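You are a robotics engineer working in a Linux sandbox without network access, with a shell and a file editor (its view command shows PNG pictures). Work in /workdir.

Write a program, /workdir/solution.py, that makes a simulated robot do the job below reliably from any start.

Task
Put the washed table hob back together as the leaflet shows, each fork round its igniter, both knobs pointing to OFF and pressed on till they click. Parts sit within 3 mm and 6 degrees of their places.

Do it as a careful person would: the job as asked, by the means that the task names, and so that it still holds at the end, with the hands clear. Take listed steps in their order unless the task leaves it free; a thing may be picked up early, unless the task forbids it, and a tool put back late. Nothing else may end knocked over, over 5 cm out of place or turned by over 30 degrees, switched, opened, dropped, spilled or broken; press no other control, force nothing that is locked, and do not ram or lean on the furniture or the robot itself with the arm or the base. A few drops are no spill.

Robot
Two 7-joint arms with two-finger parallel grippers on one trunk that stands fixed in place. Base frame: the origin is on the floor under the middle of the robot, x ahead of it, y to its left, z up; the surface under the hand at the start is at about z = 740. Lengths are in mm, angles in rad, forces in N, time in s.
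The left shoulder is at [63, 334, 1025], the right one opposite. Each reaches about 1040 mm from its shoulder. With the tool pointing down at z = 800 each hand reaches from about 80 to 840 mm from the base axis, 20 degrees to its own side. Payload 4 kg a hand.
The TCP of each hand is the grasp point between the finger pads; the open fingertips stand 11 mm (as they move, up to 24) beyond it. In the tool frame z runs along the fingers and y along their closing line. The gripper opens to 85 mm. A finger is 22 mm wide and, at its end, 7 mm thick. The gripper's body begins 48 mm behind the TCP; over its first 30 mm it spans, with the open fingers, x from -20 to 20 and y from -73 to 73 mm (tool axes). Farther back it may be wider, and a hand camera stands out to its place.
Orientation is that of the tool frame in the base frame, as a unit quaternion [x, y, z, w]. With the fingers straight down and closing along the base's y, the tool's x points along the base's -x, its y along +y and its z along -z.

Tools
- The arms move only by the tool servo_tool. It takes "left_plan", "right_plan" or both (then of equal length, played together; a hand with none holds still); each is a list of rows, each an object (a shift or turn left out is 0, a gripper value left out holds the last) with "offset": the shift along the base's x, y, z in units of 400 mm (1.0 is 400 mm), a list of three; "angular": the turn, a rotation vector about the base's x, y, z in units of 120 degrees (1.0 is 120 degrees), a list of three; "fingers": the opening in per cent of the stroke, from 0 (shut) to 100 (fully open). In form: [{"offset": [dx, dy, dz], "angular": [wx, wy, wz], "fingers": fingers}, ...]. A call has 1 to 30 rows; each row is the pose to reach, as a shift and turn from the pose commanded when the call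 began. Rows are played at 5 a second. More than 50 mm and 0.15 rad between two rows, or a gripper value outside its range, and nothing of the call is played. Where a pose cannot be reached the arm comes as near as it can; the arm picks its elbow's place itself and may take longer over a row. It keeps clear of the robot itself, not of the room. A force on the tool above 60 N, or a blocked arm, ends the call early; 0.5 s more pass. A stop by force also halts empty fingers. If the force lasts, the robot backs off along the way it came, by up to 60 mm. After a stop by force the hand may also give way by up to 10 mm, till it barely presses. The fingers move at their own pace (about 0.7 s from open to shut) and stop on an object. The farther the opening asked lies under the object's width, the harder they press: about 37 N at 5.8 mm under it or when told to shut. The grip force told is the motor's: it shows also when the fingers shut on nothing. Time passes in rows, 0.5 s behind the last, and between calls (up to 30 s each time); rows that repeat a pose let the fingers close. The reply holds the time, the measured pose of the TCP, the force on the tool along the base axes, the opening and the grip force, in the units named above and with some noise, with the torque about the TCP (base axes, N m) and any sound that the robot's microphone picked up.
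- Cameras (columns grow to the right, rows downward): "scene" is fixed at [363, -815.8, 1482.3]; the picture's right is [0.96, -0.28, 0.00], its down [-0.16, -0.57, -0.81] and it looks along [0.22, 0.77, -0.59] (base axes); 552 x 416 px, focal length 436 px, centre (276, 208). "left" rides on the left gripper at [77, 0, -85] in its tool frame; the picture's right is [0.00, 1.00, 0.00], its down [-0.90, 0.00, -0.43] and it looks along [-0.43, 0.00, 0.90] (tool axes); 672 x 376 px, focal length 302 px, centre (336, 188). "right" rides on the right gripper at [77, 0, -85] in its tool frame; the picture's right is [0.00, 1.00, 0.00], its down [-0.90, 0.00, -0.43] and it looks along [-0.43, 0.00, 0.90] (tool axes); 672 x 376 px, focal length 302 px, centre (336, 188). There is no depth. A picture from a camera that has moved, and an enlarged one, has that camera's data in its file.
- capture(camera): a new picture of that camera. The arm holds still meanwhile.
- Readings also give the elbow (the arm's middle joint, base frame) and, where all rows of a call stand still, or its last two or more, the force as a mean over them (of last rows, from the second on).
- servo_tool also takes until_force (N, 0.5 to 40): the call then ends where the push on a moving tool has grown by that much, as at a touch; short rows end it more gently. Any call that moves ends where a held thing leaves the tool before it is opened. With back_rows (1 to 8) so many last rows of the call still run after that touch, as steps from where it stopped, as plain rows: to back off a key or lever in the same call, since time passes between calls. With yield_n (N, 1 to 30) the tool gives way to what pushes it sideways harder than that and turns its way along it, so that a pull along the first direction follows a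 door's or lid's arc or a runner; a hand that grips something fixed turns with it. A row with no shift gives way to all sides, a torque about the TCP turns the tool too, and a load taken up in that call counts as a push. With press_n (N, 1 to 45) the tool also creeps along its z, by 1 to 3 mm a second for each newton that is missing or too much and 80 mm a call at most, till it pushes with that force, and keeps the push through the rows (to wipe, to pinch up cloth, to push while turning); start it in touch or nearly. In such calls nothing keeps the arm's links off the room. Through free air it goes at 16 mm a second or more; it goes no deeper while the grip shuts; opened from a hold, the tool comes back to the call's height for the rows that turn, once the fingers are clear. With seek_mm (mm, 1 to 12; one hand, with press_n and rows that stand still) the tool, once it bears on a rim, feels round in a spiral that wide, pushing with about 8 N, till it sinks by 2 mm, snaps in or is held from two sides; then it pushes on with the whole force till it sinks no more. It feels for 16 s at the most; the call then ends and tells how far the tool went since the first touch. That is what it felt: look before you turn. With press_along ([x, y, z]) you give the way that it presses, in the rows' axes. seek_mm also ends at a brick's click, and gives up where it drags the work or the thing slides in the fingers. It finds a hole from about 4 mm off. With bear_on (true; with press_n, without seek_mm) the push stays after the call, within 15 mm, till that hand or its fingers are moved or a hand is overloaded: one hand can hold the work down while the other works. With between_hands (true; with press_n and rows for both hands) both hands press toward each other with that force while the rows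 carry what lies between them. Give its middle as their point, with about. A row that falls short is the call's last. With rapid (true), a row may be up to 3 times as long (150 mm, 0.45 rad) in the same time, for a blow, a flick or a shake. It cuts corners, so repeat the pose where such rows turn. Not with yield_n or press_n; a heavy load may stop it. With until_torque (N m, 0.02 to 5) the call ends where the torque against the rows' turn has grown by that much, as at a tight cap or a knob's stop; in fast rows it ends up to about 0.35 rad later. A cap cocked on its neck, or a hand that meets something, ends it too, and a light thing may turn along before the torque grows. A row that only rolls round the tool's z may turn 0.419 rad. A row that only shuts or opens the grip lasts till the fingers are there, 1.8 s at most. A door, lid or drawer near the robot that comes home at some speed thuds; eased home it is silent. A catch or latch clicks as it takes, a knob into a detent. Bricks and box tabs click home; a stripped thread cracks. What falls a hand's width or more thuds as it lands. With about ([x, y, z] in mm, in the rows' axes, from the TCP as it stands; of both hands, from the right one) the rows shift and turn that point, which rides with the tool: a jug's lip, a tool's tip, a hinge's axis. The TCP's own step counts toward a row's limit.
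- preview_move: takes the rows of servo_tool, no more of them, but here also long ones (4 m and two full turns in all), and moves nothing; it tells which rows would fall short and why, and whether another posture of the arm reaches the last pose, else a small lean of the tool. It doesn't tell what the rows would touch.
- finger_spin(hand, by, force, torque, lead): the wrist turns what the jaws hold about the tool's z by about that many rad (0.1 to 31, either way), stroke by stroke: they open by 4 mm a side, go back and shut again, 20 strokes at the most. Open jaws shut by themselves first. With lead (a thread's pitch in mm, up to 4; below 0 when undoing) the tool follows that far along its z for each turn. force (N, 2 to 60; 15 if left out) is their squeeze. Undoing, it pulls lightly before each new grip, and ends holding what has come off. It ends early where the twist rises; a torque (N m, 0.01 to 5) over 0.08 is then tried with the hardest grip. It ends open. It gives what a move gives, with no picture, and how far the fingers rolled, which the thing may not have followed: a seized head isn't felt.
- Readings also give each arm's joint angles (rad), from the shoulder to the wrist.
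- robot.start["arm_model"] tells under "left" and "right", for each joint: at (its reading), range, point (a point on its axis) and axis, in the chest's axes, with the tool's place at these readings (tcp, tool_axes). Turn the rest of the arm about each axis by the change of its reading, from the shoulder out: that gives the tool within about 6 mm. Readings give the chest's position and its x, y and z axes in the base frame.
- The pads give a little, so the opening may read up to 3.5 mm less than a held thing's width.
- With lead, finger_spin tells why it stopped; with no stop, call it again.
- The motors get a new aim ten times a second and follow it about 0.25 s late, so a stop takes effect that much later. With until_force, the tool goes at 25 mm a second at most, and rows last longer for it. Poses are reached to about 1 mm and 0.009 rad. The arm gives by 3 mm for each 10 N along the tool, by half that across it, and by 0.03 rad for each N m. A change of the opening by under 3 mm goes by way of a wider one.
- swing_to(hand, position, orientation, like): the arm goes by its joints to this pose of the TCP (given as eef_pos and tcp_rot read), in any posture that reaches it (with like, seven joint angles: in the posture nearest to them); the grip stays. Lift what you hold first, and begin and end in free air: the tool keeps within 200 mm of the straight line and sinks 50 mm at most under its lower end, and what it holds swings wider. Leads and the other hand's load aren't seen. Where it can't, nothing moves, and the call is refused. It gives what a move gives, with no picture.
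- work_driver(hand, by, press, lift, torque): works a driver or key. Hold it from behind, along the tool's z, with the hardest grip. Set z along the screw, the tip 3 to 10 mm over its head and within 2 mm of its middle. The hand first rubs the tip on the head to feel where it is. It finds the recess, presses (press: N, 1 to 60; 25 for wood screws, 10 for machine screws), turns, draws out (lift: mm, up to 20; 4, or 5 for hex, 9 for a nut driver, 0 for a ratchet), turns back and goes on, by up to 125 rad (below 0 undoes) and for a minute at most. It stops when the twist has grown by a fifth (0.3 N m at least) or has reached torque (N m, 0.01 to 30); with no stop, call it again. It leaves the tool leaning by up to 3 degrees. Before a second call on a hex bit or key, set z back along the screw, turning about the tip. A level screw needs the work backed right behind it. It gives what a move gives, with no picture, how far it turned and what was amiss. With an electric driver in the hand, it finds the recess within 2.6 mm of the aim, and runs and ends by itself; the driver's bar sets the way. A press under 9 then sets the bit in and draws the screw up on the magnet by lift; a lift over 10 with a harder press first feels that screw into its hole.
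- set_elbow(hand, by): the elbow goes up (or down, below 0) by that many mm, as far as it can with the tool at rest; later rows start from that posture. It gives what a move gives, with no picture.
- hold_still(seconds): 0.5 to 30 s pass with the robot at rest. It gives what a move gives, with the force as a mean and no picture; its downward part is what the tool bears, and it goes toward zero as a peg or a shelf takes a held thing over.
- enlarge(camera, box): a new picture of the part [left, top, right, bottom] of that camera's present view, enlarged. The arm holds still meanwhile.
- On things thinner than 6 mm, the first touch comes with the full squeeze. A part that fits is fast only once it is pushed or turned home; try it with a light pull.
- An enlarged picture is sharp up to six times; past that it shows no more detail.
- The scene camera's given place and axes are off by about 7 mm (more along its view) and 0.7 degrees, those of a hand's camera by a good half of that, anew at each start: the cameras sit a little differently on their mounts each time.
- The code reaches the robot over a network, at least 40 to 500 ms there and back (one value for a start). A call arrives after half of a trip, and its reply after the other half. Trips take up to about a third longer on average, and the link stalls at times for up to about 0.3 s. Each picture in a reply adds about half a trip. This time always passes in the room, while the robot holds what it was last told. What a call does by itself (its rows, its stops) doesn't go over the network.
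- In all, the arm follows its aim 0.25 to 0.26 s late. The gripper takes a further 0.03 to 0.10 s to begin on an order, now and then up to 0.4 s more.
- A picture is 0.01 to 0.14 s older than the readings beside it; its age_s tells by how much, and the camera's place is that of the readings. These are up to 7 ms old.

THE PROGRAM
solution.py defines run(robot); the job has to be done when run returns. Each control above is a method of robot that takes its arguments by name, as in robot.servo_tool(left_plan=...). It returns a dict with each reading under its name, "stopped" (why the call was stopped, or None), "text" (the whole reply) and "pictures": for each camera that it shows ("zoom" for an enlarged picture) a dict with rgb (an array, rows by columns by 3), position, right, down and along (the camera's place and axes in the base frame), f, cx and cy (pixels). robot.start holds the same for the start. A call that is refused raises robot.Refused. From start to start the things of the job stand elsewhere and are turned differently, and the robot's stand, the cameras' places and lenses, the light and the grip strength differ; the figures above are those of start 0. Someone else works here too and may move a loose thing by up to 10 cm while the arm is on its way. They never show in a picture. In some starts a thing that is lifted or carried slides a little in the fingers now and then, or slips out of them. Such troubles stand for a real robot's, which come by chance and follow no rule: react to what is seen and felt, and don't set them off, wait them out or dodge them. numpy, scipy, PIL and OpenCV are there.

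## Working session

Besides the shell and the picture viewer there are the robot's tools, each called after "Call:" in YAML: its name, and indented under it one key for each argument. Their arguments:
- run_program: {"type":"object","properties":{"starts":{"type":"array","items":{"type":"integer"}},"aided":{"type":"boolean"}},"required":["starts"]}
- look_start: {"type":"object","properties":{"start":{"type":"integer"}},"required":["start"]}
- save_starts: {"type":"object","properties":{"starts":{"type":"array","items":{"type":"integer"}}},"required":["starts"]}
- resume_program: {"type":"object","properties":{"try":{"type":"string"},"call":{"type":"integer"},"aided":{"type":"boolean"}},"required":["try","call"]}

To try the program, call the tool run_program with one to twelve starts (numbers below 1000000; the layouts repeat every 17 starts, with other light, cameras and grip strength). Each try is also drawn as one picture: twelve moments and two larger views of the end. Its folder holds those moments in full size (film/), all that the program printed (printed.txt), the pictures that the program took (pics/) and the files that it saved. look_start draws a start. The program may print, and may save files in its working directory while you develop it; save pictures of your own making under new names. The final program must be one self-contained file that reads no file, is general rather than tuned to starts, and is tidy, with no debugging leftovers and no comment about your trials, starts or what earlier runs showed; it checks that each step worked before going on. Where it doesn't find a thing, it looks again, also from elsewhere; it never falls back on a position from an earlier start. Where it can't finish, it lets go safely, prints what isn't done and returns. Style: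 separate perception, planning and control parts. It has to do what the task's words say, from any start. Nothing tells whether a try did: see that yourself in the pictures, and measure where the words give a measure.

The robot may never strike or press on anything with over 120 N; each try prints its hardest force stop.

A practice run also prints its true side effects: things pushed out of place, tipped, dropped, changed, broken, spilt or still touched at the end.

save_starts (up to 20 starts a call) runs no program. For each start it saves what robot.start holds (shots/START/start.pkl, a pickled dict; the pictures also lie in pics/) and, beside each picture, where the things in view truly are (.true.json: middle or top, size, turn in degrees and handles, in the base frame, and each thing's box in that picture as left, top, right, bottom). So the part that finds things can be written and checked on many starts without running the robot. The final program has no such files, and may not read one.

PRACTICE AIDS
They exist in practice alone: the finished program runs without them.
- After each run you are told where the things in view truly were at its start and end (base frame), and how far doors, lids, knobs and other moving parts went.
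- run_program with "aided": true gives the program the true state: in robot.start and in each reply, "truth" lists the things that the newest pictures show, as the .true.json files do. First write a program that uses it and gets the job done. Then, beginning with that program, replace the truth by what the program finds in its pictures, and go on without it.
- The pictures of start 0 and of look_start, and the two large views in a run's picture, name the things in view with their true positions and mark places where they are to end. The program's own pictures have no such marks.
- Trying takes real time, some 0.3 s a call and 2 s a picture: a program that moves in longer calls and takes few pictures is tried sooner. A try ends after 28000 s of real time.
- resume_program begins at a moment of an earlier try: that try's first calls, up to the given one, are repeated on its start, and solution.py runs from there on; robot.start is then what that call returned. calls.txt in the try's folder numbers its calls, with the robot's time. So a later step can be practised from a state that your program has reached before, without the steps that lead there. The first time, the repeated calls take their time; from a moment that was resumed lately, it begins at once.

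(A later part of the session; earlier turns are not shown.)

Call:
run_program:
  starts: [0]
  aided: true

```text
start 0: the program ran to its end; ended at 5 s after 5 calls; force stops 0; side effects: none; picture: runs/003_start0/film.png
truly, at the start (base frame, mm): table hob middle [728.0, 141.0, 780.0], turned -94.0 degrees; drip pan middle [565.0, 579.0, 745.0], turned -157.0 degrees; large burner head middle [494.0, 402.0, 751.0], turned -83.0 degrees; large flame ring middle [355.0, 361.0, 745.0], turned -172.0 degrees; large flame cover middle [431.0, 128.0, 747.0], turned -37.0 degrees; pan support middle [826.0, 529.0, 770.0], turned 48.0 degrees; drip pan middle [432.0, -181.0, 745.0], turned -132.0 degrees; small burner head middle [499.0, 280.0, 751.0], turned -137.0 degrees; small flame ring middle [503.0, 28.0, 745.0], turned -157.0 degrees; small flame cover middle [363.0, 233.0, 747.0], turned -115.0 degrees; pan support middle [846.0, -251.0, 770.0], turned 23.0 degrees; hob knob middle [348.0, 496.0, 754.0], turned 102.0 degrees; hob knob middle [693.0, -148.0, 754.0], turned -65.0 degrees
truly, at the end (base frame, mm): table hob middle [728.0, 141.0, 780.0], turned -94.0 degrees; drip pan middle [565.0, 579.0, 745.0], turned -157.0 degrees; large burner head middle [494.0, 402.0, 751.0], turned -83.0 degrees; large flame ring middle [355.0, 361.0, 745.0], turned -172.0 degrees; large flame cover middle [431.0, 128.0, 747.0], turned -37.0 degrees; pan support middle [826.0, 529.0, 770.0], turned 48.0 degrees; drip pan middle [432.0, -181.0, 745.0], turned -132.0 degrees; small burner head middle [499.0, 280.0, 751.0], turned -137.0 degrees; small flame ring middle [503.0, 28.0, 745.0], turned -157.0 degrees; small flame cover middle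 [363.0, 233.0, 747.0], turned -115.0 degrees; pan support middle [846.0, -251.0, 770.0], turned 23.0 degrees; hob knob middle [348.0, 496.0, 754.0], turned 102.0 degrees; hob knob middle [693.0, -148.0, 754.0], turned -65.0 degrees
.0, 747.0], 'size': [60.0, 60.0, 14.0], 'yaw': -37.0, 'tilt': 0, 'foot_top_z': [740.0, 754.0]}, {'name': 'pan support', 'centre': [826.0, 529.0, 770.0], 'size': [174.0, 174.0, 60.0], 'yaw': 48.0, 'tilt': 0, 'foot_top_z': [740.0, 800.0]}, {'name': 'drip pan', 'centre': [432.0, -181.0, 745.0], 'size': [155.0, 155.0, 10.0], 'yaw': -132.0, 'tilt': 0, 'foot_top_z': [740.0, 750.0]}, {'name': 'small burner head', 'centre': [499.0, 280.0, 751.0], 'size': [46.0, 63.0, 23.0], 'yaw': -137.0, 'tilt': 0, 'foot_top_z': [740.0, 763.0]}, {'name': 'small flame ring', 'centre': [503.0, 28.0, 745.0], 'size': [46.0, 46.0, 11.0], 'yaw': -157.0, 'tilt': 0, 'foot_top_z': [740.0, 751.0]}, {'name': 'small flame cover', 'centre': [363.0, 233.0, 747.0], 'size': [48.0, 48.0, 14.0], 'yaw': -115.0, 'tilt': 0, 'foot_top_z': [740.0, 754.0]}, {'name': 'pan support', 'centre': [846.0, -251.0, 770.0], 'size': [174.0, 174.0, 60.0], 'yaw': 23.0, 'tilt': 0, 'foot_top_z': [740.0, 800.0]}, {'name': 'hob knob', 'centre': [348.0, 496.0, 754.0], 'size': [36.0, 36.0, 28.0], 'yaw': 102.0, 'tilt': 0, 'foot_top_z': [740.0, 768.0]}, {'name': 'hob knob', 'centre': [693.0, -148.0, 754.0], 'size': [36.0, 36.0, 28.0], 'yaw': -65.0, 'tilt': 0, 'foot_top_z': [740.0, 768.0]}]
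{'name': 'table hob', 'centre': [728.0, 141.0, 780.0], 'size': [400.0, 270.0, 80.0], 'yaw': -94.0, 'tilt': 0, 'foot_top_z': [740.0, 820.0]}
clock: 2.4
left_eef_pos: [450.2, 560.5, 1100.2]
left_tcp_rot: [-0.001, 1.0, 0.0, 0.002]
left_force: [-0.6, 0.4, -0.3]
left_torque: [-0.02, 0.0, 0.02]
left_grip_width: 85.0
left_gripper_force: 0.0
left_joint angles: [0.051, 0.421, 0.948, 1.299, -0.34, 1.585, -2.295]
left_elbow: [236.2, 329.9, 1406.4]
right_eef_pos: [453.8, -71.5, 1058.5]
right_tcp_rot: [0.001, 1.0, 0.0, 0.001]
right_force: [-0.3, 0.9, -0.6]
right_torque: [-0.01, -0.02, 0.02]
right_grip_width: 85.4
right_gripper_force: 0.1
right_joint angles: [0.342, 0.417, -0.374, 1.318, 0.152, 1.431, 2.433]
right_elbow: [219.9, -280.5, 1409.2]
chest position: [-0.0, -0.0, 1024.7]
chest axes: [[1.0, 0.0001, 0.0], [-0.0001, 1.0, 0.0], [0.0, 0.0, 1.0]]
refused it found no way there; nothing moved
dict_keys(['stopped', 'text', 'taken', 'truth', 'pictures'])
taken
2.00 times; it has an f, cx and cy of its own
{'position': array([ 377.2,  -71.9, 1144.4]), 'right': array([ 6.0e-04,  1.0e+00, -1.3e-03]), 'down': array([ 0.9018, -0.    ,  0.4323]), 'along': array([ 0.4323, -0.0014, -0.9018]), 'f': 603.8, 'cx': 336.0, 'cy': 376.0, 'age_s': 0.041} (376, 672, 3)
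```

```bash
cd /workdir; ls -R runs/003_start0 | head -40; cat runs/003_start0/calls.txt; cat > kin.py <<'EOF'
import numpy as np, pickle
from scipy.spatial.transform import Rotation as Rot
from scipy.optimize import least_squares
def rotm(a,t):
    K=np.array([[0,-a[2],a[1]],[a[2],0,-a[0]],[-a[1],a[0],0]])
    return np.eye(3)+np.sin(t)*K+(1-np.cos(t))*K@K
class Kin:
    def __init__(s,st,hand):
        m=st['arm_model'][hand]
        s.at=np.array(m['at']); s.rng=np.array(m['range']); 
        c=np.array(st['chest position'])
        s.pt=np.array(m['point'])+c; s.ax=np.array(m['axis']); s.ax/=np.linalg.norm(s.ax,axis=1)[:,None]
        s.tcp=np.array(m['tcp'])+c; s.R=np.array(m['tool_axes']).T
    def fk(s,q,full=False):
        R=np.eye(3); t=np.zeros(3); P=[];A=[]
        for i in range(7):
            P.append(R@s.pt[i]+t);A.append(R@s.ax[i])
            Ri=rotm(s.ax[i],q[i]-s.at[i]); ti=s.pt[i]-Ri@s.pt[i]
            t=R@ti+t; R=R@Ri
        if full: return R@s.tcp+t,R@s.R,np.array(P),np.array(A)
        return R@s.tcp+t,R@s.R
    def ik(s,p,R,q0):
        def f(q):
            a,B=s.fk(q)
            return np.r_[a-p,300*Rot.from_matrix(B@R.T).as_rotvec(),0.5*(q-q0)]
        r=least_squares(f,np.clip(q0,s.rng[:,0]+1e-3,s.rng[:,1]-1e-3),bounds=(s.rng[:,0],s.rng[:,1]))
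        return r.x,np.linalg.norm(r.fun[:6])
if __name__=='__main__':
    for i in range(17):
        st=pickle.load(open(f'shots/{i}/start.pkl','rb'))
        print(i,st['left_joint angles'],st['right_joint angles'])
    st=pickle.load(open(f'shots/0/start.pkl','rb'))
    for h in ['left','right']:
        k=Kin(st,h)
        p,R,P,A=k.fk(np.zeros(7),True)
        print(h,p.round(1),R.round(2));print(P.round(1));print(A.round(3))
EOF
python3 kin.py
```

```text
runs/003_start0:
calls.txt
film
film.png
pics
printed.txt
solution.py

runs/003_start0/film:
00_0s.png
01_0s.png
02_0s.png
03_0s.png
04_0s.png
05_0s.png
06_5s.png
07_5s.png
08_5s.png
09_5s.png
10_5s.png
11_5s.png

runs/003_start0/pics:
000_left.json
000_left.png
000_right.json
000_right.png
000_scene.json
000_scene.png
003_right.json
003_right.png
004_zoom.json
004_zoom.png
005_zoom.json
005_zoom.png
1 2.4 s swing_to
2 3.2 s capture
3 3.7 s enlarge
4 4.3 s enlarge
0 [0.623, 0.422, 0.96, 1.609, -0.354, 1.295, -2.751] [0.342, 0.417, -0.374, 1.319, 0.152, 1.431, 2.433]
1 [-0.19, 0.52, -0.764, 1.466, 0.365, 1.302, 2.536] [-0.143, 0.559, -0.81, 1.372, 0.401, 1.377, 2.477]
2 [0.005, 0.239, -0.518, 1.428, 0.119, 1.506, 2.621] [-0.169, 0.316, -0.831, 1.414, 0.232, 1.511, 2.494]
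3 [-0.707, 0.529, -1.253, 1.623, 0.511, 1.367, 2.527] [-0.052, 0.569, -0.714, 1.356, 0.368, 1.347, 2.48]
4 [-0.403, 0.674, -1.269, 1.396, 0.639, 1.524, 2.318] [-0.108, 0.344, -0.775, 1.487, 0.241, 1.408, 2.464]
5 [-0.356, 0.365, -0.717, 1.55, 0.244, 1.319, 2.752] [-0.255, 0.319, -0.93, 1.408, 0.255, 1.538, 2.484]
6 [-0.141, 0.363, -0.529, 1.393, 0.182, 1.435, 2.758] [-0.344, 0.581, -1.066, 1.405, 0.506, 1.445, 2.429]
7 [-0.648, 0.545, -1.237, 1.587, 0.522, 1.386, 2.498] [0.141, 0.597, -0.553, 1.216, 0.304, 1.408, 2.477]
8 [0.586, 0.45, 1.114, 1.349, -0.401, 1.58, -2.66] [0.155, 0.621, -0.567, 1.218, 0.326, 1.389, 2.445]
9 [-0.471, 0.374, -0.866, 1.524, 0.288, 1.377, 2.726] [-0.192, 0.525, -0.819, 1.389, 0.382, 1.389, 2.515]
10 [-0.504, 0.677, -1.283, 1.536, 0.654, 1.419, 2.323] [-0.129, 0.316, -0.773, 1.445, 0.22, 1.47, 2.499]
11 [0.138, 0.298, -0.466, 1.328, 0.133, 1.545, 2.552] [-0.309, 0.527, -0.963, 1.386, 0.429, 1.445, 2.499]
12 [-0.194, 0.323, -0.853, 1.456, 0.243, 1.473, 2.485] [0.096, 0.323, -0.552, 1.354, 0.169, 1.508, 2.506]
13 [-0.274, 0.531, -0.867, 1.489, 0.41, 1.312, 2.512] [-0.093, 0.321, -0.738, 1.454, 0.216, 1.449, 2.494]
14 [0.365, 0.41, -0.339, 1.279, 0.133, 1.475, 2.452] [-0.784, 0.653, -1.51, 1.588, 0.651, 1.52, 2.391]
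15 [-0.148, 0.525, -0.756, 1.403, 0.36, 1.353, 2.525] [-0.068, 0.541, -0.719, 1.319, 0.351, 1.407, 2.506]
16 [-0.869, 0.447, -1.36, 1.524, 0.438, 1.522, 2.651] [-0.038, 0.529, -0.656, 1.332, 0.319, 1.386, 2.532]
left [  60.   328.6 2069.3] [[-1.  0.  0.]
 [-0. -1.  0.]
 [ 0.  0.  1.]]
[[  60.   330.   896.3]
 [  59.9  335.4 1024.7]
 [  60.   341.8 1235.1]
 [  60.   335.4 1445.5]
 [  60.   329.  1653.9]
 [  60.1  328.8 1759.8]
 [  60.   328.7 1927.3]]
[[ 0.  0. -1.]
 [-0.  1.  0.]
 [ 0. -0.  1.]
 [-0.  1. -0.]
 [ 0.  0.  1.]
 [-0.  1. -0.]
 [ 0.  0.  1.]]
right [  60.  -328.6 2069.3] [[-1.  0.  0.]
 [-0. -1. -0.]
 [ 0.  0.  1.]]
[[  60.  -330.   896.3]
 [  60.  -335.4 1024.7]
 [  60.  -341.7 1235. ]
 [  60.  -335.4 1445.5]
 [  60.  -329.  1653.9]
 [  60.  -328.7 1759.8]
 [  60.  -328.6 1927.3]]
[[ 0.  0.  1.]
 [ 0.  1.  0.]
 [-0.  0. -1.]
 [ 0.  1. -0.]
 [-0. -0. -1.]
 [ 0.  1. -0.]
 [-0.  0. -1.]]
```

```bash
cd /workdir; cat > base.py <<'EOF'
import numpy as np, pickle
from scipy.spatial.transform import Rotation as Rot
R0 = Rot.from_quat([0,1,0,0])
def ori(yaw=0,lean=0):
    return Rot.from_euler('z',yaw,degrees=True)*Rot.from_euler('y',-lean,degrees=True)*R0
class Arm:
    def __init__(s,robot,hand):
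        s.r=robot; s.h=hand; s.upd(robot.start)
    def upd(s,r):
        s.last=r
        s.p=np.array(r[s.h+'_eef_pos']); s.R=Rot.from_quat(r[s.h+'_tcp_rot']); s.w=r[s.h+'_grip_width']; s.F=np.array(r[s.h+'_force']); s.q=np.array(r[s.h+'_joint angles'])
        return r
    def move(s,p,R=None,f=None,step=40,astep=0.14,hold=0,**kw):
        p=np.array(p,float); R=s.R if R is None else R
        while True:
            d=p-s.p; w=(R*s.R.inv()).as_rotvec()
            n=int(max(1,np.ceil(np.linalg.norm(d)/step),np.ceil(np.linalg.norm(w)/astep)))
            m=min(n,30-hold)
            rows=[dict(offset=list(d*k/n/400),angular=list(w*k/n/np.radians(120))) for k in range(1,m+1)]
            rows+= [dict(rows[-1]) for _ in range(hold)]
            if f is not None:
                for r in rows: r['fingers']=f/85*100
            r=s.upd(s.r.servo_tool(**{s.h+'_plan':rows},**kw))
            if m==n or r['stopped']: break
        print(s.h,'->',p.round(1),'at',s.p,'rot err',np.degrees((R*s.R.inv()).as_rotvec()).round(2),'w',s.w,'F',s.F,r['stopped'],list(r.get('pictures',{})))
        return r
    def grip(s,f,n=5):
        r=s.upd(s.r.servo_tool(**{s.h+'_plan':[dict(fingers=f/85*100)]*n}))
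        print('grip',s.w,r[s.h+'_gripper_force'],s.F)
        return r
    def look(s,target,dist,yaw=0,lean=0,**kw):
        R=ori(yaw,lean)
        c=np.array(target,float)-dist*R.apply([-0.432,0,0.902])
        return s.move(c-R.apply([77,0,-85]),R,**kw)
EOF
cat > solution.py <<'EOF'
import sys; sys.path.insert(0,'/workdir')
EOF
cat base.py > solution.py; cat >> solution.py <<'EOF'
def run(robot):
    L=Arm(robot,'left'); Rr=Arm(robot,'right')
    T=robot.start['truth']
    hob=[t for t in T if t['name']=='table hob'][0]
    hx,hy,_=hob['centre']
    Rr.move([400,-350,1050])
    r=L.move([hx-20,hy,1040],ori(0,35))
    print(r['text'])
    for box in ([168,0,504,188],[168,94,504,282],[168,188,504,376]):
        robot.enlarge(camera='left',box=box)
    L.move([hx-20,hy,1040],ori(0,55))
    for box in ([168,0,504,188],[168,94,504,282]):
        robot.enlarge(camera='left',box=box)
    L.look([hx,hy,790],330,0,0)
    robot.capture(camera='left')
EOF
```

```text
(no output)
```

Call:
run_program:
  starts: [0]
  aided: true

```text
start 0: the program ran to its end; ended at 13 s after 10 calls; force stops 0; side effects: none; picture: runs/004_start0/film.png
truly, at the start (base frame, mm): table hob middle [728.0, 141.0, 780.0], turned -94.0 degrees; drip pan middle [565.0, 579.0, 745.0], turned -157.0 degrees; large burner head middle [494.0, 402.0, 751.0], turned -83.0 degrees; large flame ring middle [355.0, 361.0, 745.0], turned -172.0 degrees; large flame cover middle [431.0, 128.0, 747.0], turned -37.0 degrees; pan support middle [826.0, 529.0, 770.0], turned 48.0 degrees; drip pan middle [432.0, -181.0, 745.0], turned -132.0 degrees; small burner head middle [499.0, 280.0, 751.0], turned -137.0 degrees; small flame ring middle [503.0, 28.0, 745.0], turned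 -157.0 degrees; small flame cover middle [363.0, 233.0, 747.0], turned -115.0 degrees; pan support middle [846.0, -251.0, 770.0], turned 23.0 degrees; hob knob middle [348.0, 496.0, 754.0], turned 102.0 degrees; hob knob middle [693.0, -148.0, 754.0], turned -65.0 degrees
truly, at the end (base frame, mm): table hob middle [728.0, 141.0, 780.0], turned -94.0 degrees; drip pan middle [565.0, 579.0, 745.0], turned -157.0 degrees; large flame cover middle [431.0, 128.0, 747.0], turned -37.0 degrees; pan support middle [826.0, 529.0, 770.0], turned 48.0 degrees; drip pan middle [432.0, -181.0, 745.0], turned -132.0 degrees; small flame ring middle [503.0, 28.0, 745.0], turned -157.0 degrees; small flame cover middle [363.0, 233.0, 747.0], turned -115.0 degrees; pan support middle [846.0, -251.0, 770.0], turned 23.0 degrees; hob knob middle [693.0, -148.0, 754.0], turned -65.0 degrees; table hob leaflet middle [997.0, 94.0, 873.0], turned -90.0 degrees
right -> [ 400. -350. 1050.] at [ 402.2 -350.1 1051.1] rot err [ 0.    0.11 -0.11] w 85.4 F [ 0.1  0.1 -0.3] None []
left -> [ 708.  141. 1040.] at [ 709.3  140.6 1040.1] rot err [-0.22 -0.2  -0.07] w 85.0 F [-0.3  0.7 -0.3] None []
clock: 5.3
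left_eef_pos: [709.3, 140.6, 1040.1]
left_tcp_rot: [0.0, 0.954, 0.002, 0.299]
left_force: [-0.3, 0.7, -0.3]
left_torque: [-0.05, -0.01, -0.05]
left_grip_width: 85.0
left_gripper_force: 0.1
left_joint angles: [0.972, 0.707, 1.115, 1.382, -0.723, 0.831, -2.974]
left_elbow: [224.7, 105.3, 1342.3]
right_eef_pos: [402.1, -351.0, 1051.1]
right_tcp_rot: [0.001, 1.0, -0.001, 0.001]
right_force: [-0.5, -0.8, -0.2]
right_torque: [0.0, -0.02, 0.01]
right_grip_width: 85.4
right_gripper_force: 0.0
right_joint angles: [-0.813, 0.166, -0.867, 1.724, 0.131, 1.309, 3.058]
right_elbow: [97.7, -380.8, 1439.9]
left joints allow a turn about the tool's z of: [6.283, -0.175]
chest position: [-0.1, -0.0, 1024.7]
chest axes: [[1.0, 0.0, 0.0001], [0.0, 1.0, 0.0], [-0.0001, 0.0, 1.0]]
left -> [ 708.  141. 1040.] at [ 707.2  141.6 1040.2] rot err [0.35 0.03 0.31] w 85.0 F [-1.1 -1.3  0.5] None []
left -> [ 662.4  141.  1002.7] at [ 661.4  141.2 1002.4] rot err [-0.34  0.23  0.  ] w 85.0 F [-0.4  0.7  0. ] None []
```

```bash
cd /workdir; ls runs/004_start0/pics; python3 -c "
import cv2,glob,numpy as np
f=sorted(glob.glob('runs/004_start0/pics/*zoom.png'))
im=[cv2.rotate(cv2.imread(x),cv2.ROTATE_180) for x in f]+[cv2.rotate(cv2.imread(sorted(glob.glob('runs/004_start0/pics/*left.png'))[-1]),cv2.ROTATE_180)]
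cv2.imwrite('v/a.png',np.vstack([np.hstack(im[i:i+2]) for i in (0,2,4)]))
"
```

```text
000_left.json
000_left.png
000_right.json
000_right.png
000_scene.json
000_scene.png
004_zoom.json
004_zoom.png
005_zoom.json
005_zoom.png
006_zoom.json
006_zoom.png
008_zoom.json
008_zoom.png
009_zoom.json
009_zoom.png
012_left.json
012_left.png
```

View /workdir/v/a.png

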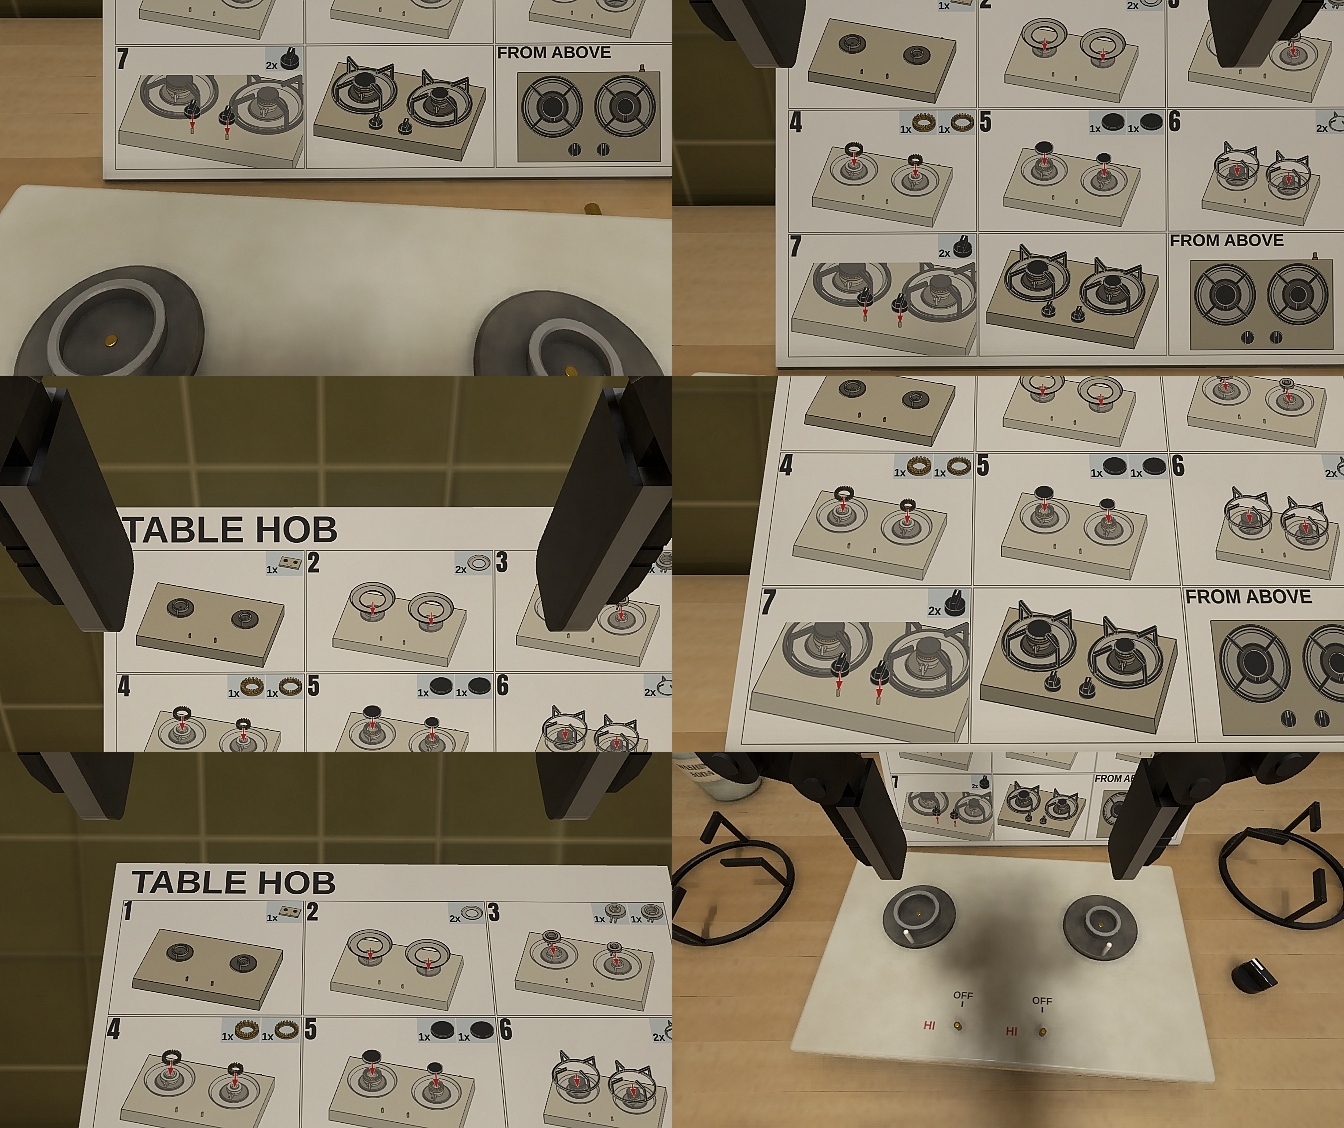

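```bash
cd /workdir; cat base.py > solution.py; cat >> solution.py <<'EOF'
def zoom(robot,cam,P,size):
    pic=robot.capture(camera=cam)['pictures'][cam]
    d=np.array(P,float)-pic['position']; z=d@pic['along']
    u=pic['cx']+pic['f']*(d@pic['right'])/z; v=pic['cy']+pic['f']*(d@pic['down'])/z
    h=max(size*pic['f']/z/2,32); w=h*672/376
    box=[int(max(0,u-w)),int(max(0,v-h)),int(min(672,u+w)),int(min(376,v+h))]
    return robot.enlarge(camera=cam,box=box)
def run(robot):
    L=Arm(robot,'left'); Rr=Arm(robot,'right')
    T=robot.start['truth']
    g=lambda n,i=0:np.array([t for t in T if t['name']==n][i]['centre'])
    hx,hy,_=g('table hob')
    Rr.move([400,-350,1050])
    L.move([hx-20,hy,1040],ori(0,35))
    L.look([950,-10,790],260,-25,25)
    zoom(robot,'left',[950,-10,790],100)
    L.look([950,94,790],260,-15,25)
    zoom(robot,'left',[950,94,790],100)
    L.move([hx-20,hy,1000],ori(0,10))
    for P in ([755,240,790],[742,40,790],[640,190,790],[635,105,790]):
        L.look(P,190,0,0)
        zoom(robot,'left',P,110 if P[0]>700 else 50)
    L.move([500,300,950])
    for n,s in (('large burner head',80),('small burner head',80),('large flame ring',70),('large flame cover',70),('hob knob',50),('drip pan',170),('pan support',200)):
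        P=g(n)
        L.look(P,190 if s<100 else 250,0,0 if s<200 else 10)
        zoom(robot,'left',P,s)
        L.look(P,190 if s<100 else 250,0,30)
        zoom(robot,'left',P,s)
        L.move(L.p+[0,0,80])
EOF
cat > mont.py <<'EOF'
import cv2,glob,numpy as np,sys
def mont(files,out,cols=2,rot=True,size=(672,376)):
    im=[]
    for x in files:
        i=cv2.imread(x) if isinstance(x,str) else x
        if rot: i=cv2.rotate(i,cv2.ROTATE_180)
        s=min(size[0]/i.shape[1],size[1]/i.shape[0])
        i=cv2.resize(i,None,fx=s,fy=s,interpolation=cv2.INTER_CUBIC if s>1 else cv2.INTER_AREA)
        c=np.zeros((size[1],size[0],3),np.uint8); c[:i.shape[0],:i.shape[1]]=i[:size[1],:size[0]]
        if isinstance(x,str): cv2.putText(c,x.split('/')[-1][:-4],(3,12),0,0.45,(0,255,255),1)
        im.append(c)
    while len(im)%cols: im.append(np.zeros_like(im[0]))
    cv2.imwrite(out,np.vstack([np.hstack(im[i:i+cols]) for i in range(0,len(im),cols)]))
if __name__=='__main__':
    f=sorted(glob.glob(sys.argv[1]))[int(sys.argv[2]):int(sys.argv[3])]
    mont(f,sys.argv[4],int(sys.argv[5]) if len(sys.argv)>5 else 2)
EOF
```

```text
(no output)
```

Call:
run_program:
  starts: [0]
  aided: true

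```text
start 0: the program ran to its end; ended at 84 s after 71 calls; force stops 0; side effects: none; picture: runs/005_start0/film.png
truly, at the start (base frame, mm): table hob middle [728.0, 141.0, 780.0], turned -94.0 degrees; drip pan middle [565.0, 579.0, 745.0], turned -157.0 degrees; large burner head middle [494.0, 402.0, 751.0], turned -83.0 degrees; large flame ring middle [355.0, 361.0, 745.0], turned -172.0 degrees; large flame cover middle [431.0, 128.0, 747.0], turned -37.0 degrees; pan support middle [826.0, 529.0, 770.0], turned 48.0 degrees; drip pan middle [432.0, -181.0, 745.0], turned -132.0 degrees; small burner head middle [499.0, 280.0, 751.0], turned -137.0 degrees; small flame ring middle [503.0, 28.0, 745.0], turned -157.0 degrees; small flame cover middle [363.0, 233.0, 747.0], turned -115.0 degrees; pan support middle [846.0, -251.0, 770.0], turned 23.0 degrees; hob knob middle [348.0, 496.0, 754.0], turned 102.0 degrees; hob knob middle [693.0, -148.0, 754.0], turned -65.0 degrees
truly, at the end (base frame, mm): table hob middle [728.0, 141.0, 780.0], turned -94.0 degrees; drip pan middle [565.0, 579.0, 745.0], turned -157.0 degrees; large flame cover middle [431.0, 128.0, 747.0], turned -37.0 degrees; pan support middle [826.0, 529.0, 770.0], turned 48.0 degrees; drip pan middle [432.0, -181.0, 745.0], turned -132.0 degrees; small flame ring middle [503.0, 28.0, 745.0], turned -157.0 degrees; small flame cover middle [363.0, 233.0, 747.0], turned -115.0 degrees; pan support middle [846.0, -251.0, 770.0], turned 23.0 degrees; hob knob middle [693.0, -148.0, 754.0], turned -65.0 degrees; washing soda jar middle [1040.0, 600.0, 810.0], turned -81.0 degrees
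23] w 85.0 F [ 0.  -0.7  0.1] None []
left -> [500. 300. 950.] at [499.3 301.6 950. ] rot err [0.34 0.12 0.11] w 85.0 F [ 0.  -0.1 -0.2] None []
left -> [488.9 402.  837.4] at [490.3 404.  838.2] rot err [0. 0. 0.] w 85.0 F [ 0.6 -0.5  0.5] None []
left -> [446.4 402.  823.3] at [447.3 399.5 825. ] rot err [ 0.   -0.09  0.  ] w 85.0 F [-0.4 -0.4  0.6] None []
left -> [447.3 399.5 905. ] at [444.4 400.1 901.1] rot err [0. 0. 0.] w 85.0 F [ 0.3 -0.1  0.5] None []
left -> [493.9 280.  837.4] at [492.6 280.  840.2] rot err [-0.46  0.23  0.  ] w 85.0 F [ 0.1  0.5 -0.2] None []
left -> [451.4 280.  823.3] at [453.8 279.8 824.5] rot err [0.22 0.13 0.06] w 85.0 F [-0.1 -0.2 -0.3] None []
left -> [453.8 279.8 904.5] at [451.5 277.3 904.6] rot err [ 0.22 -0.11  0.06] w 85.0 F [-0.4  0.   0.1] None []
left -> [349.9 361.  831.4] at [353.3 362.6 833.7] rot err [-0.11 -0.11  0.23] w 85.0 F [ 0.  -0.3  0. ] None []
left -> [307.4 361.  817.3] at [338.9 361.9 827.5] rot err [ -0.14 -20.48   0.08] w 85.0 F [-0.4 -0.2 -0.8] None []
left -> [338.9 361.9 907.5] at [334.8 362.6 904.8] rot err [-0.11  0.24 -0.01] w 85.0 F [-0.2  0.6 -0.6] None []
left -> [425.9 128.  833.4] at [429.7 127.2 833.9] rot err [-0.11 -0.23 -0.34] w 85.0 F [ 1.2  0.2 -0.1] None []
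left -> [383.4 128.  819.3] at [383.  128.4 819.6] rot err [-0.09  0.16  0.33] w 85.0 F [-0.3  0.3 -0.4] None []
left -> [383.  128.4 899.6] at [384.2 127.9 900.4] rot err [ 0.11 -0.    0.03] w 85.0 F [-0.3 -0.5 -0.7] None []
left -> [342.9 496.  840.4] at [344.7 498.7 839.6] rot err [0.23 0.   0.11] w 85.0 F [-0.2  0.3  0.9] None []
left -> [300.4 496.  826.3] at [318.6 494.8 832.5] rot err [  0.03 -12.39  -0.11] w 85.0 F [ 0.5 -0.3  0.3] None []
left -> [318.6 494.8 912.5] at [315.6 495.8 914. ] rot err [-0.11  0.34 -0.02] w 85.0 F [ 0.6 -0.2  0.3] None []
left -> [534.  579.  885.5] at [530.6 580.  883.7] rot err [ 0.23  0.11 -0.11] w 85.0 F [ 0.2 -0.1  0.2] None []
left -> [467.9 579.  851.2] at [470.7 575.4 851.1] rot err [-0.22 -0.09 -0.06] w 85.0 F [ 0.7 -0.2 -0.3] None []
left -> [470.7 575.4 931.1] at [475.  577.8 929.1] rot err [-0.   -0.11 -0.  ] w 85.0 F [ 0.3  0.  -0.5] None []
left -> [771.1 529.  903. ] at [768.3 526.4 906.4] rot err [-0.1  -0.36 -0.12] w 85.0 F [-0.2 -0.4  0.3] None []
left -> [728.9 529.  876.2] at [728.2 529.8 874.2] rot err [-0.12  0.49  0.44] w 85.0 F [-0.8  0.   0.5] None []
left -> [728.2 529.8 954.2] at [729.6 529.8 952. ] rot err [ 0.03 -0.22 -0.11] w 85.0 F [-0.6  0.  -0.3] None []
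```

```bash
cd /workdir; python3 mont.py 'runs/005_start0/pics/*zoom.png' 0 6 v/a.png; python3 mont.py 'runs/005_start0/pics/*zoom.png' 6 14 v/b.png;  python3 mont.py 'runs/005_start0/pics/*zoom.png' 14 20 v/c.png
```

```text
(no output)
```

View /workdir/v/a.png

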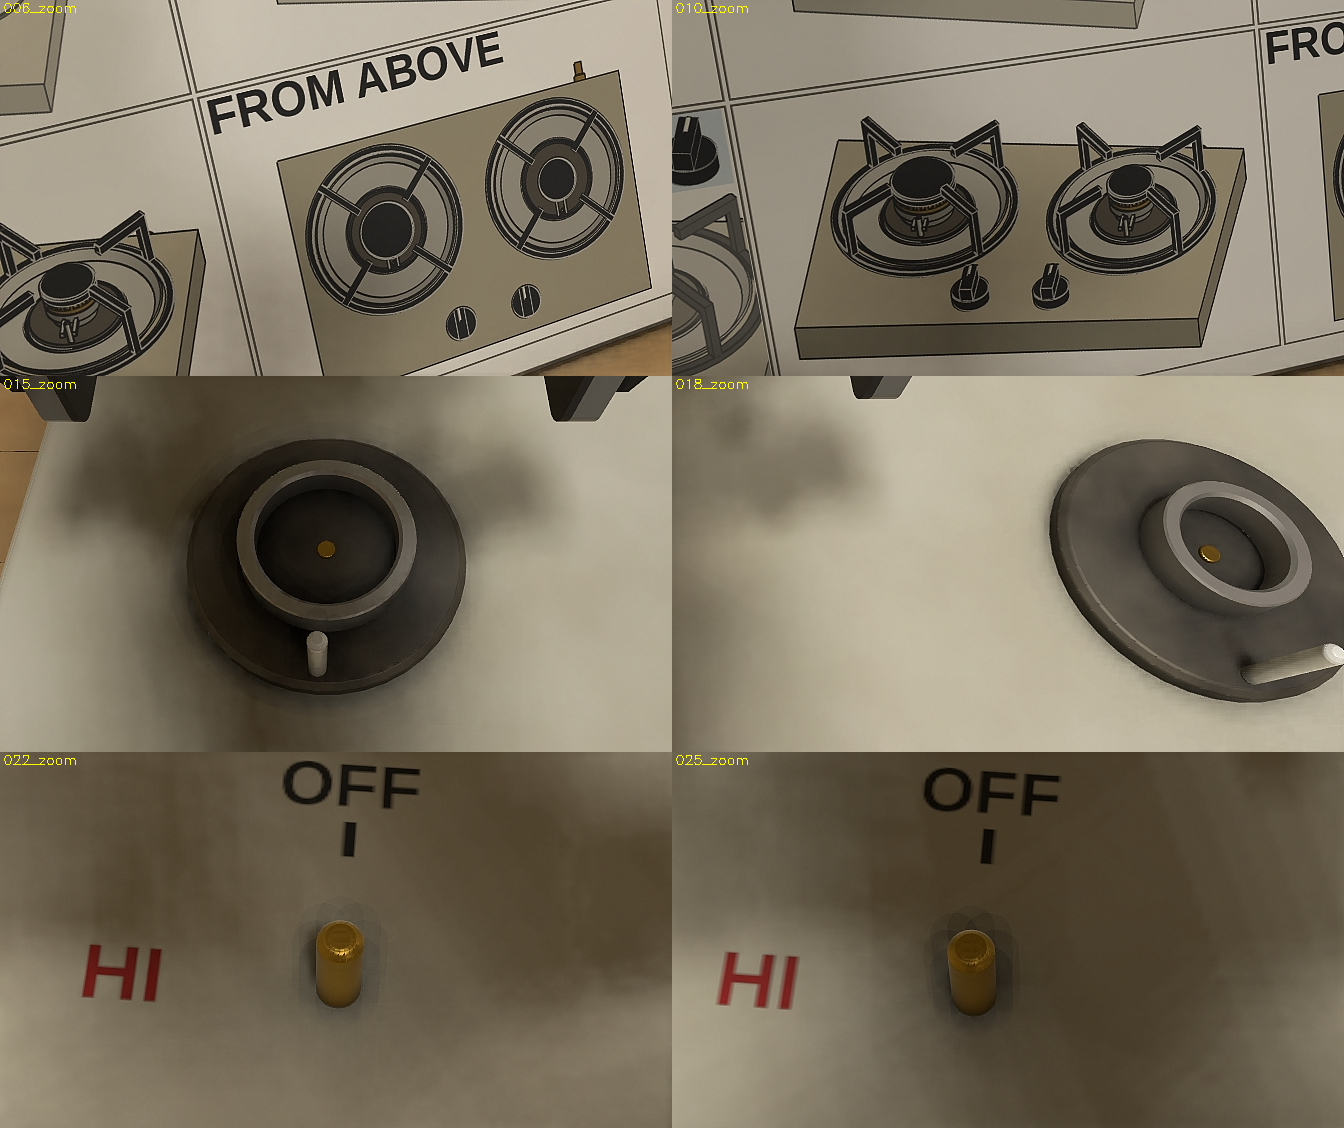

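View /workdir/v/b.png

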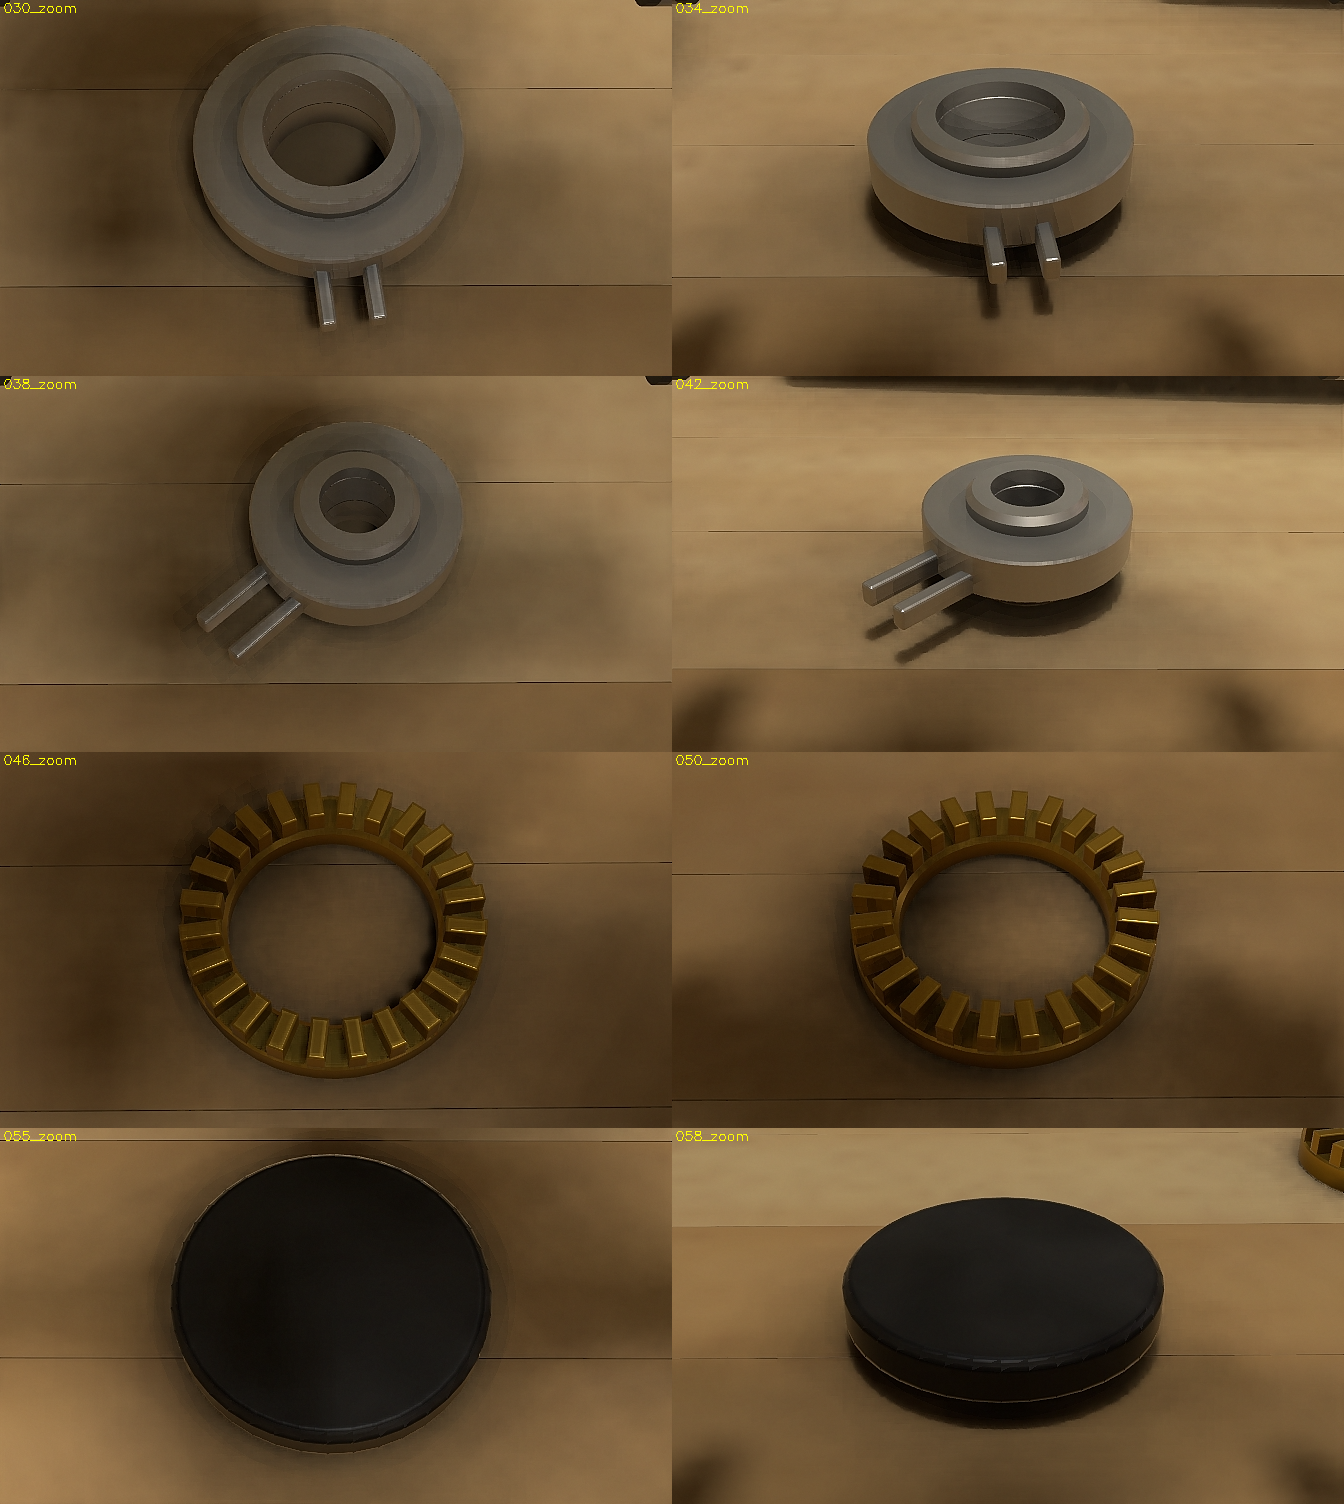

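View /workdir/v/c.png

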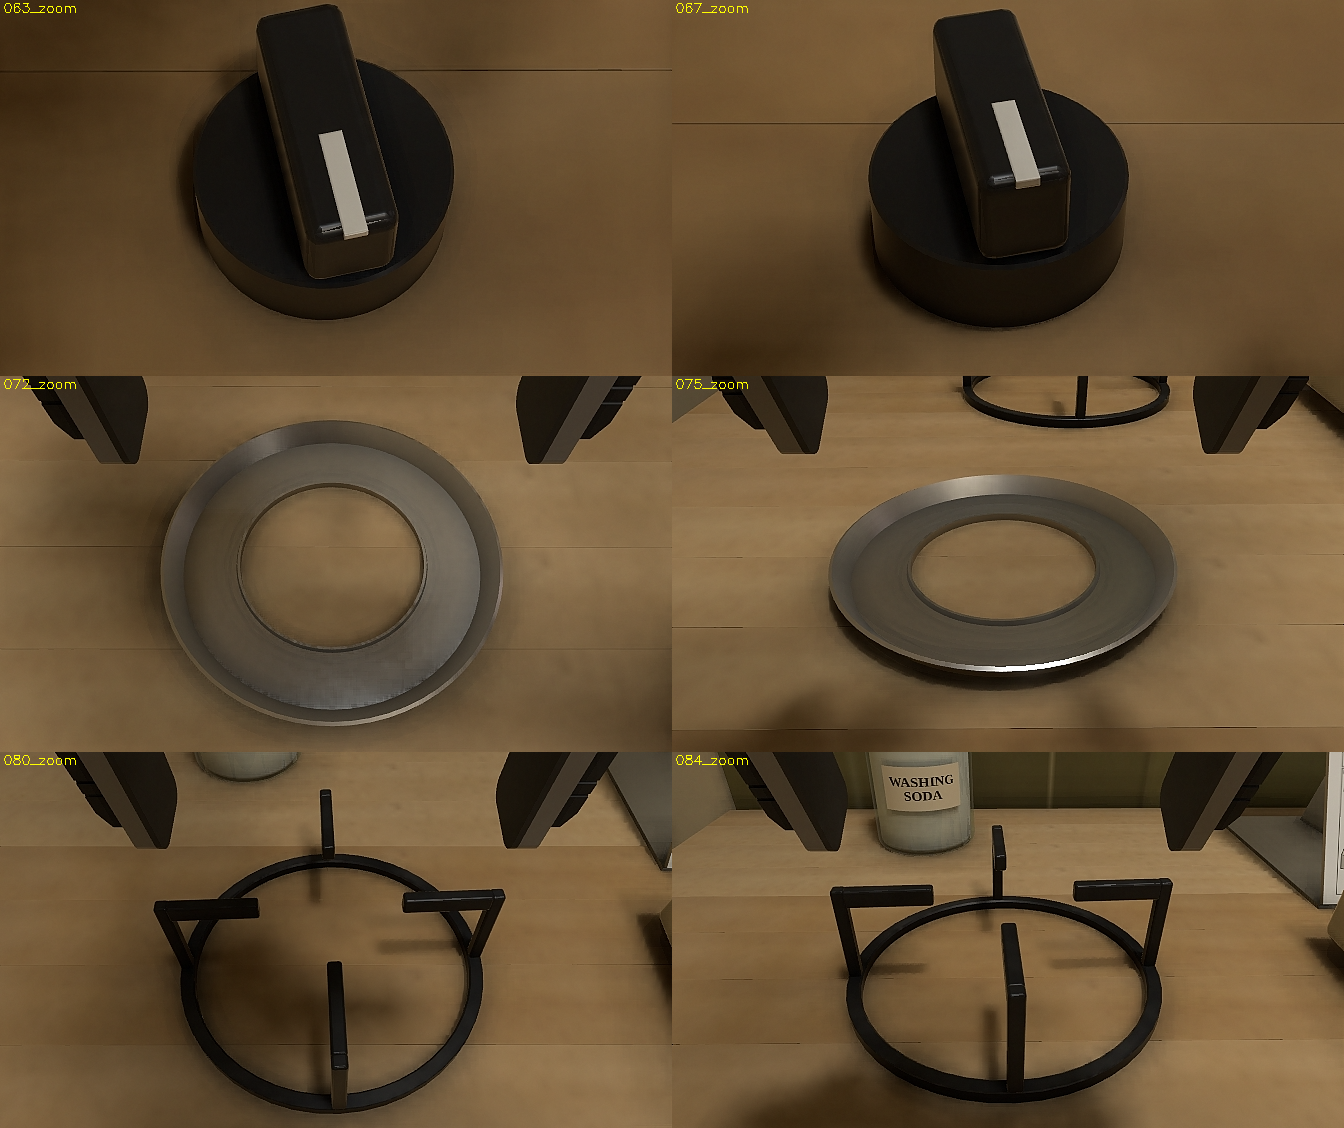

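```bash
cd /workdir; cat base.py > solution.py; cat >> solution.py <<'EOF'
def run(robot):
    L=Arm(robot,'left'); Rr=Arm(robot,'right')
    cmd=L.p.copy()
    def rel(d,n=1,hold=0,ang=(0,0,0),**kw):
        nonlocal cmd
        d=np.array(d,float)
        rows=[dict(offset=list(d*k/n/400),angular=list(np.array(ang)*k/n/120)) for k in range(1,n+1)]
        rows+=[rows[-1]]*hold
        r=L.upd(robot.servo_tool(left_plan=rows,**kw)); cmd=cmd+d
        print('d',d,'err',(L.p-cmd).round(1),r['left_tcp_rot'],r['clock'],r['stopped'],L.F)
        return r
    def still():
        r=L.upd(robot.hold_still(seconds=0.5)); print('   still err',(L.p-cmd).round(1),r['left_tcp_rot'],L.F)
    still()
    rel([100,0,0],3);still();still()
    rel([-100,0,0],3);still()
    rel([0,-100,0],3);still()
    rel([0,100,0],3);still()
    rel([0,0,-100],3);still()
    for d in ([1,0,0],[1,0,0],[1,0,0],[-1,0,0],[-1,0,0],[-1,0,0],[0,1,0],[0,1,0],[0,-1,0],[0,-1,0],[0,0,-10],[0,0,-10],[0,0,10],[0,0,10]):
        rel(d)
    rel([100,100,0],4);still()
    # fingertip extension
    L.move([620,420,790])
    for w in (85,70,58,46,34,20,10,0):
        L.grip(w,4)
        r=L.move([620,420,740],step=10,until_force=3)
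        r2=L.upd(robot.hold_still(seconds=0.5))
        print('TOUCH',w,L.w,L.p,L.F)
        L.move([620,420,775])
    print(r['text'])
    L.grip(85)
    L.move([450,250,950])
    # view of the left hand from the right
    R=Rot.from_euler('z',90,degrees=True)*ori(0,60)
    Rr.move([450,-50,1000],ori(0,0))
    try:
        r=Rr.upd(robot.swing_to(hand='right',position=[450,0,1020],orientation=list(R.as_quat())))
        print(r['text'])
    except Exception as e: print(e)
    robot.capture(camera='right')
    L.move([450,250,950],ori(90,0))
    robot.capture(camera='right')
    L.grip(30)
    robot.capture(camera='right')
EOF
```

```text
(no output)
```

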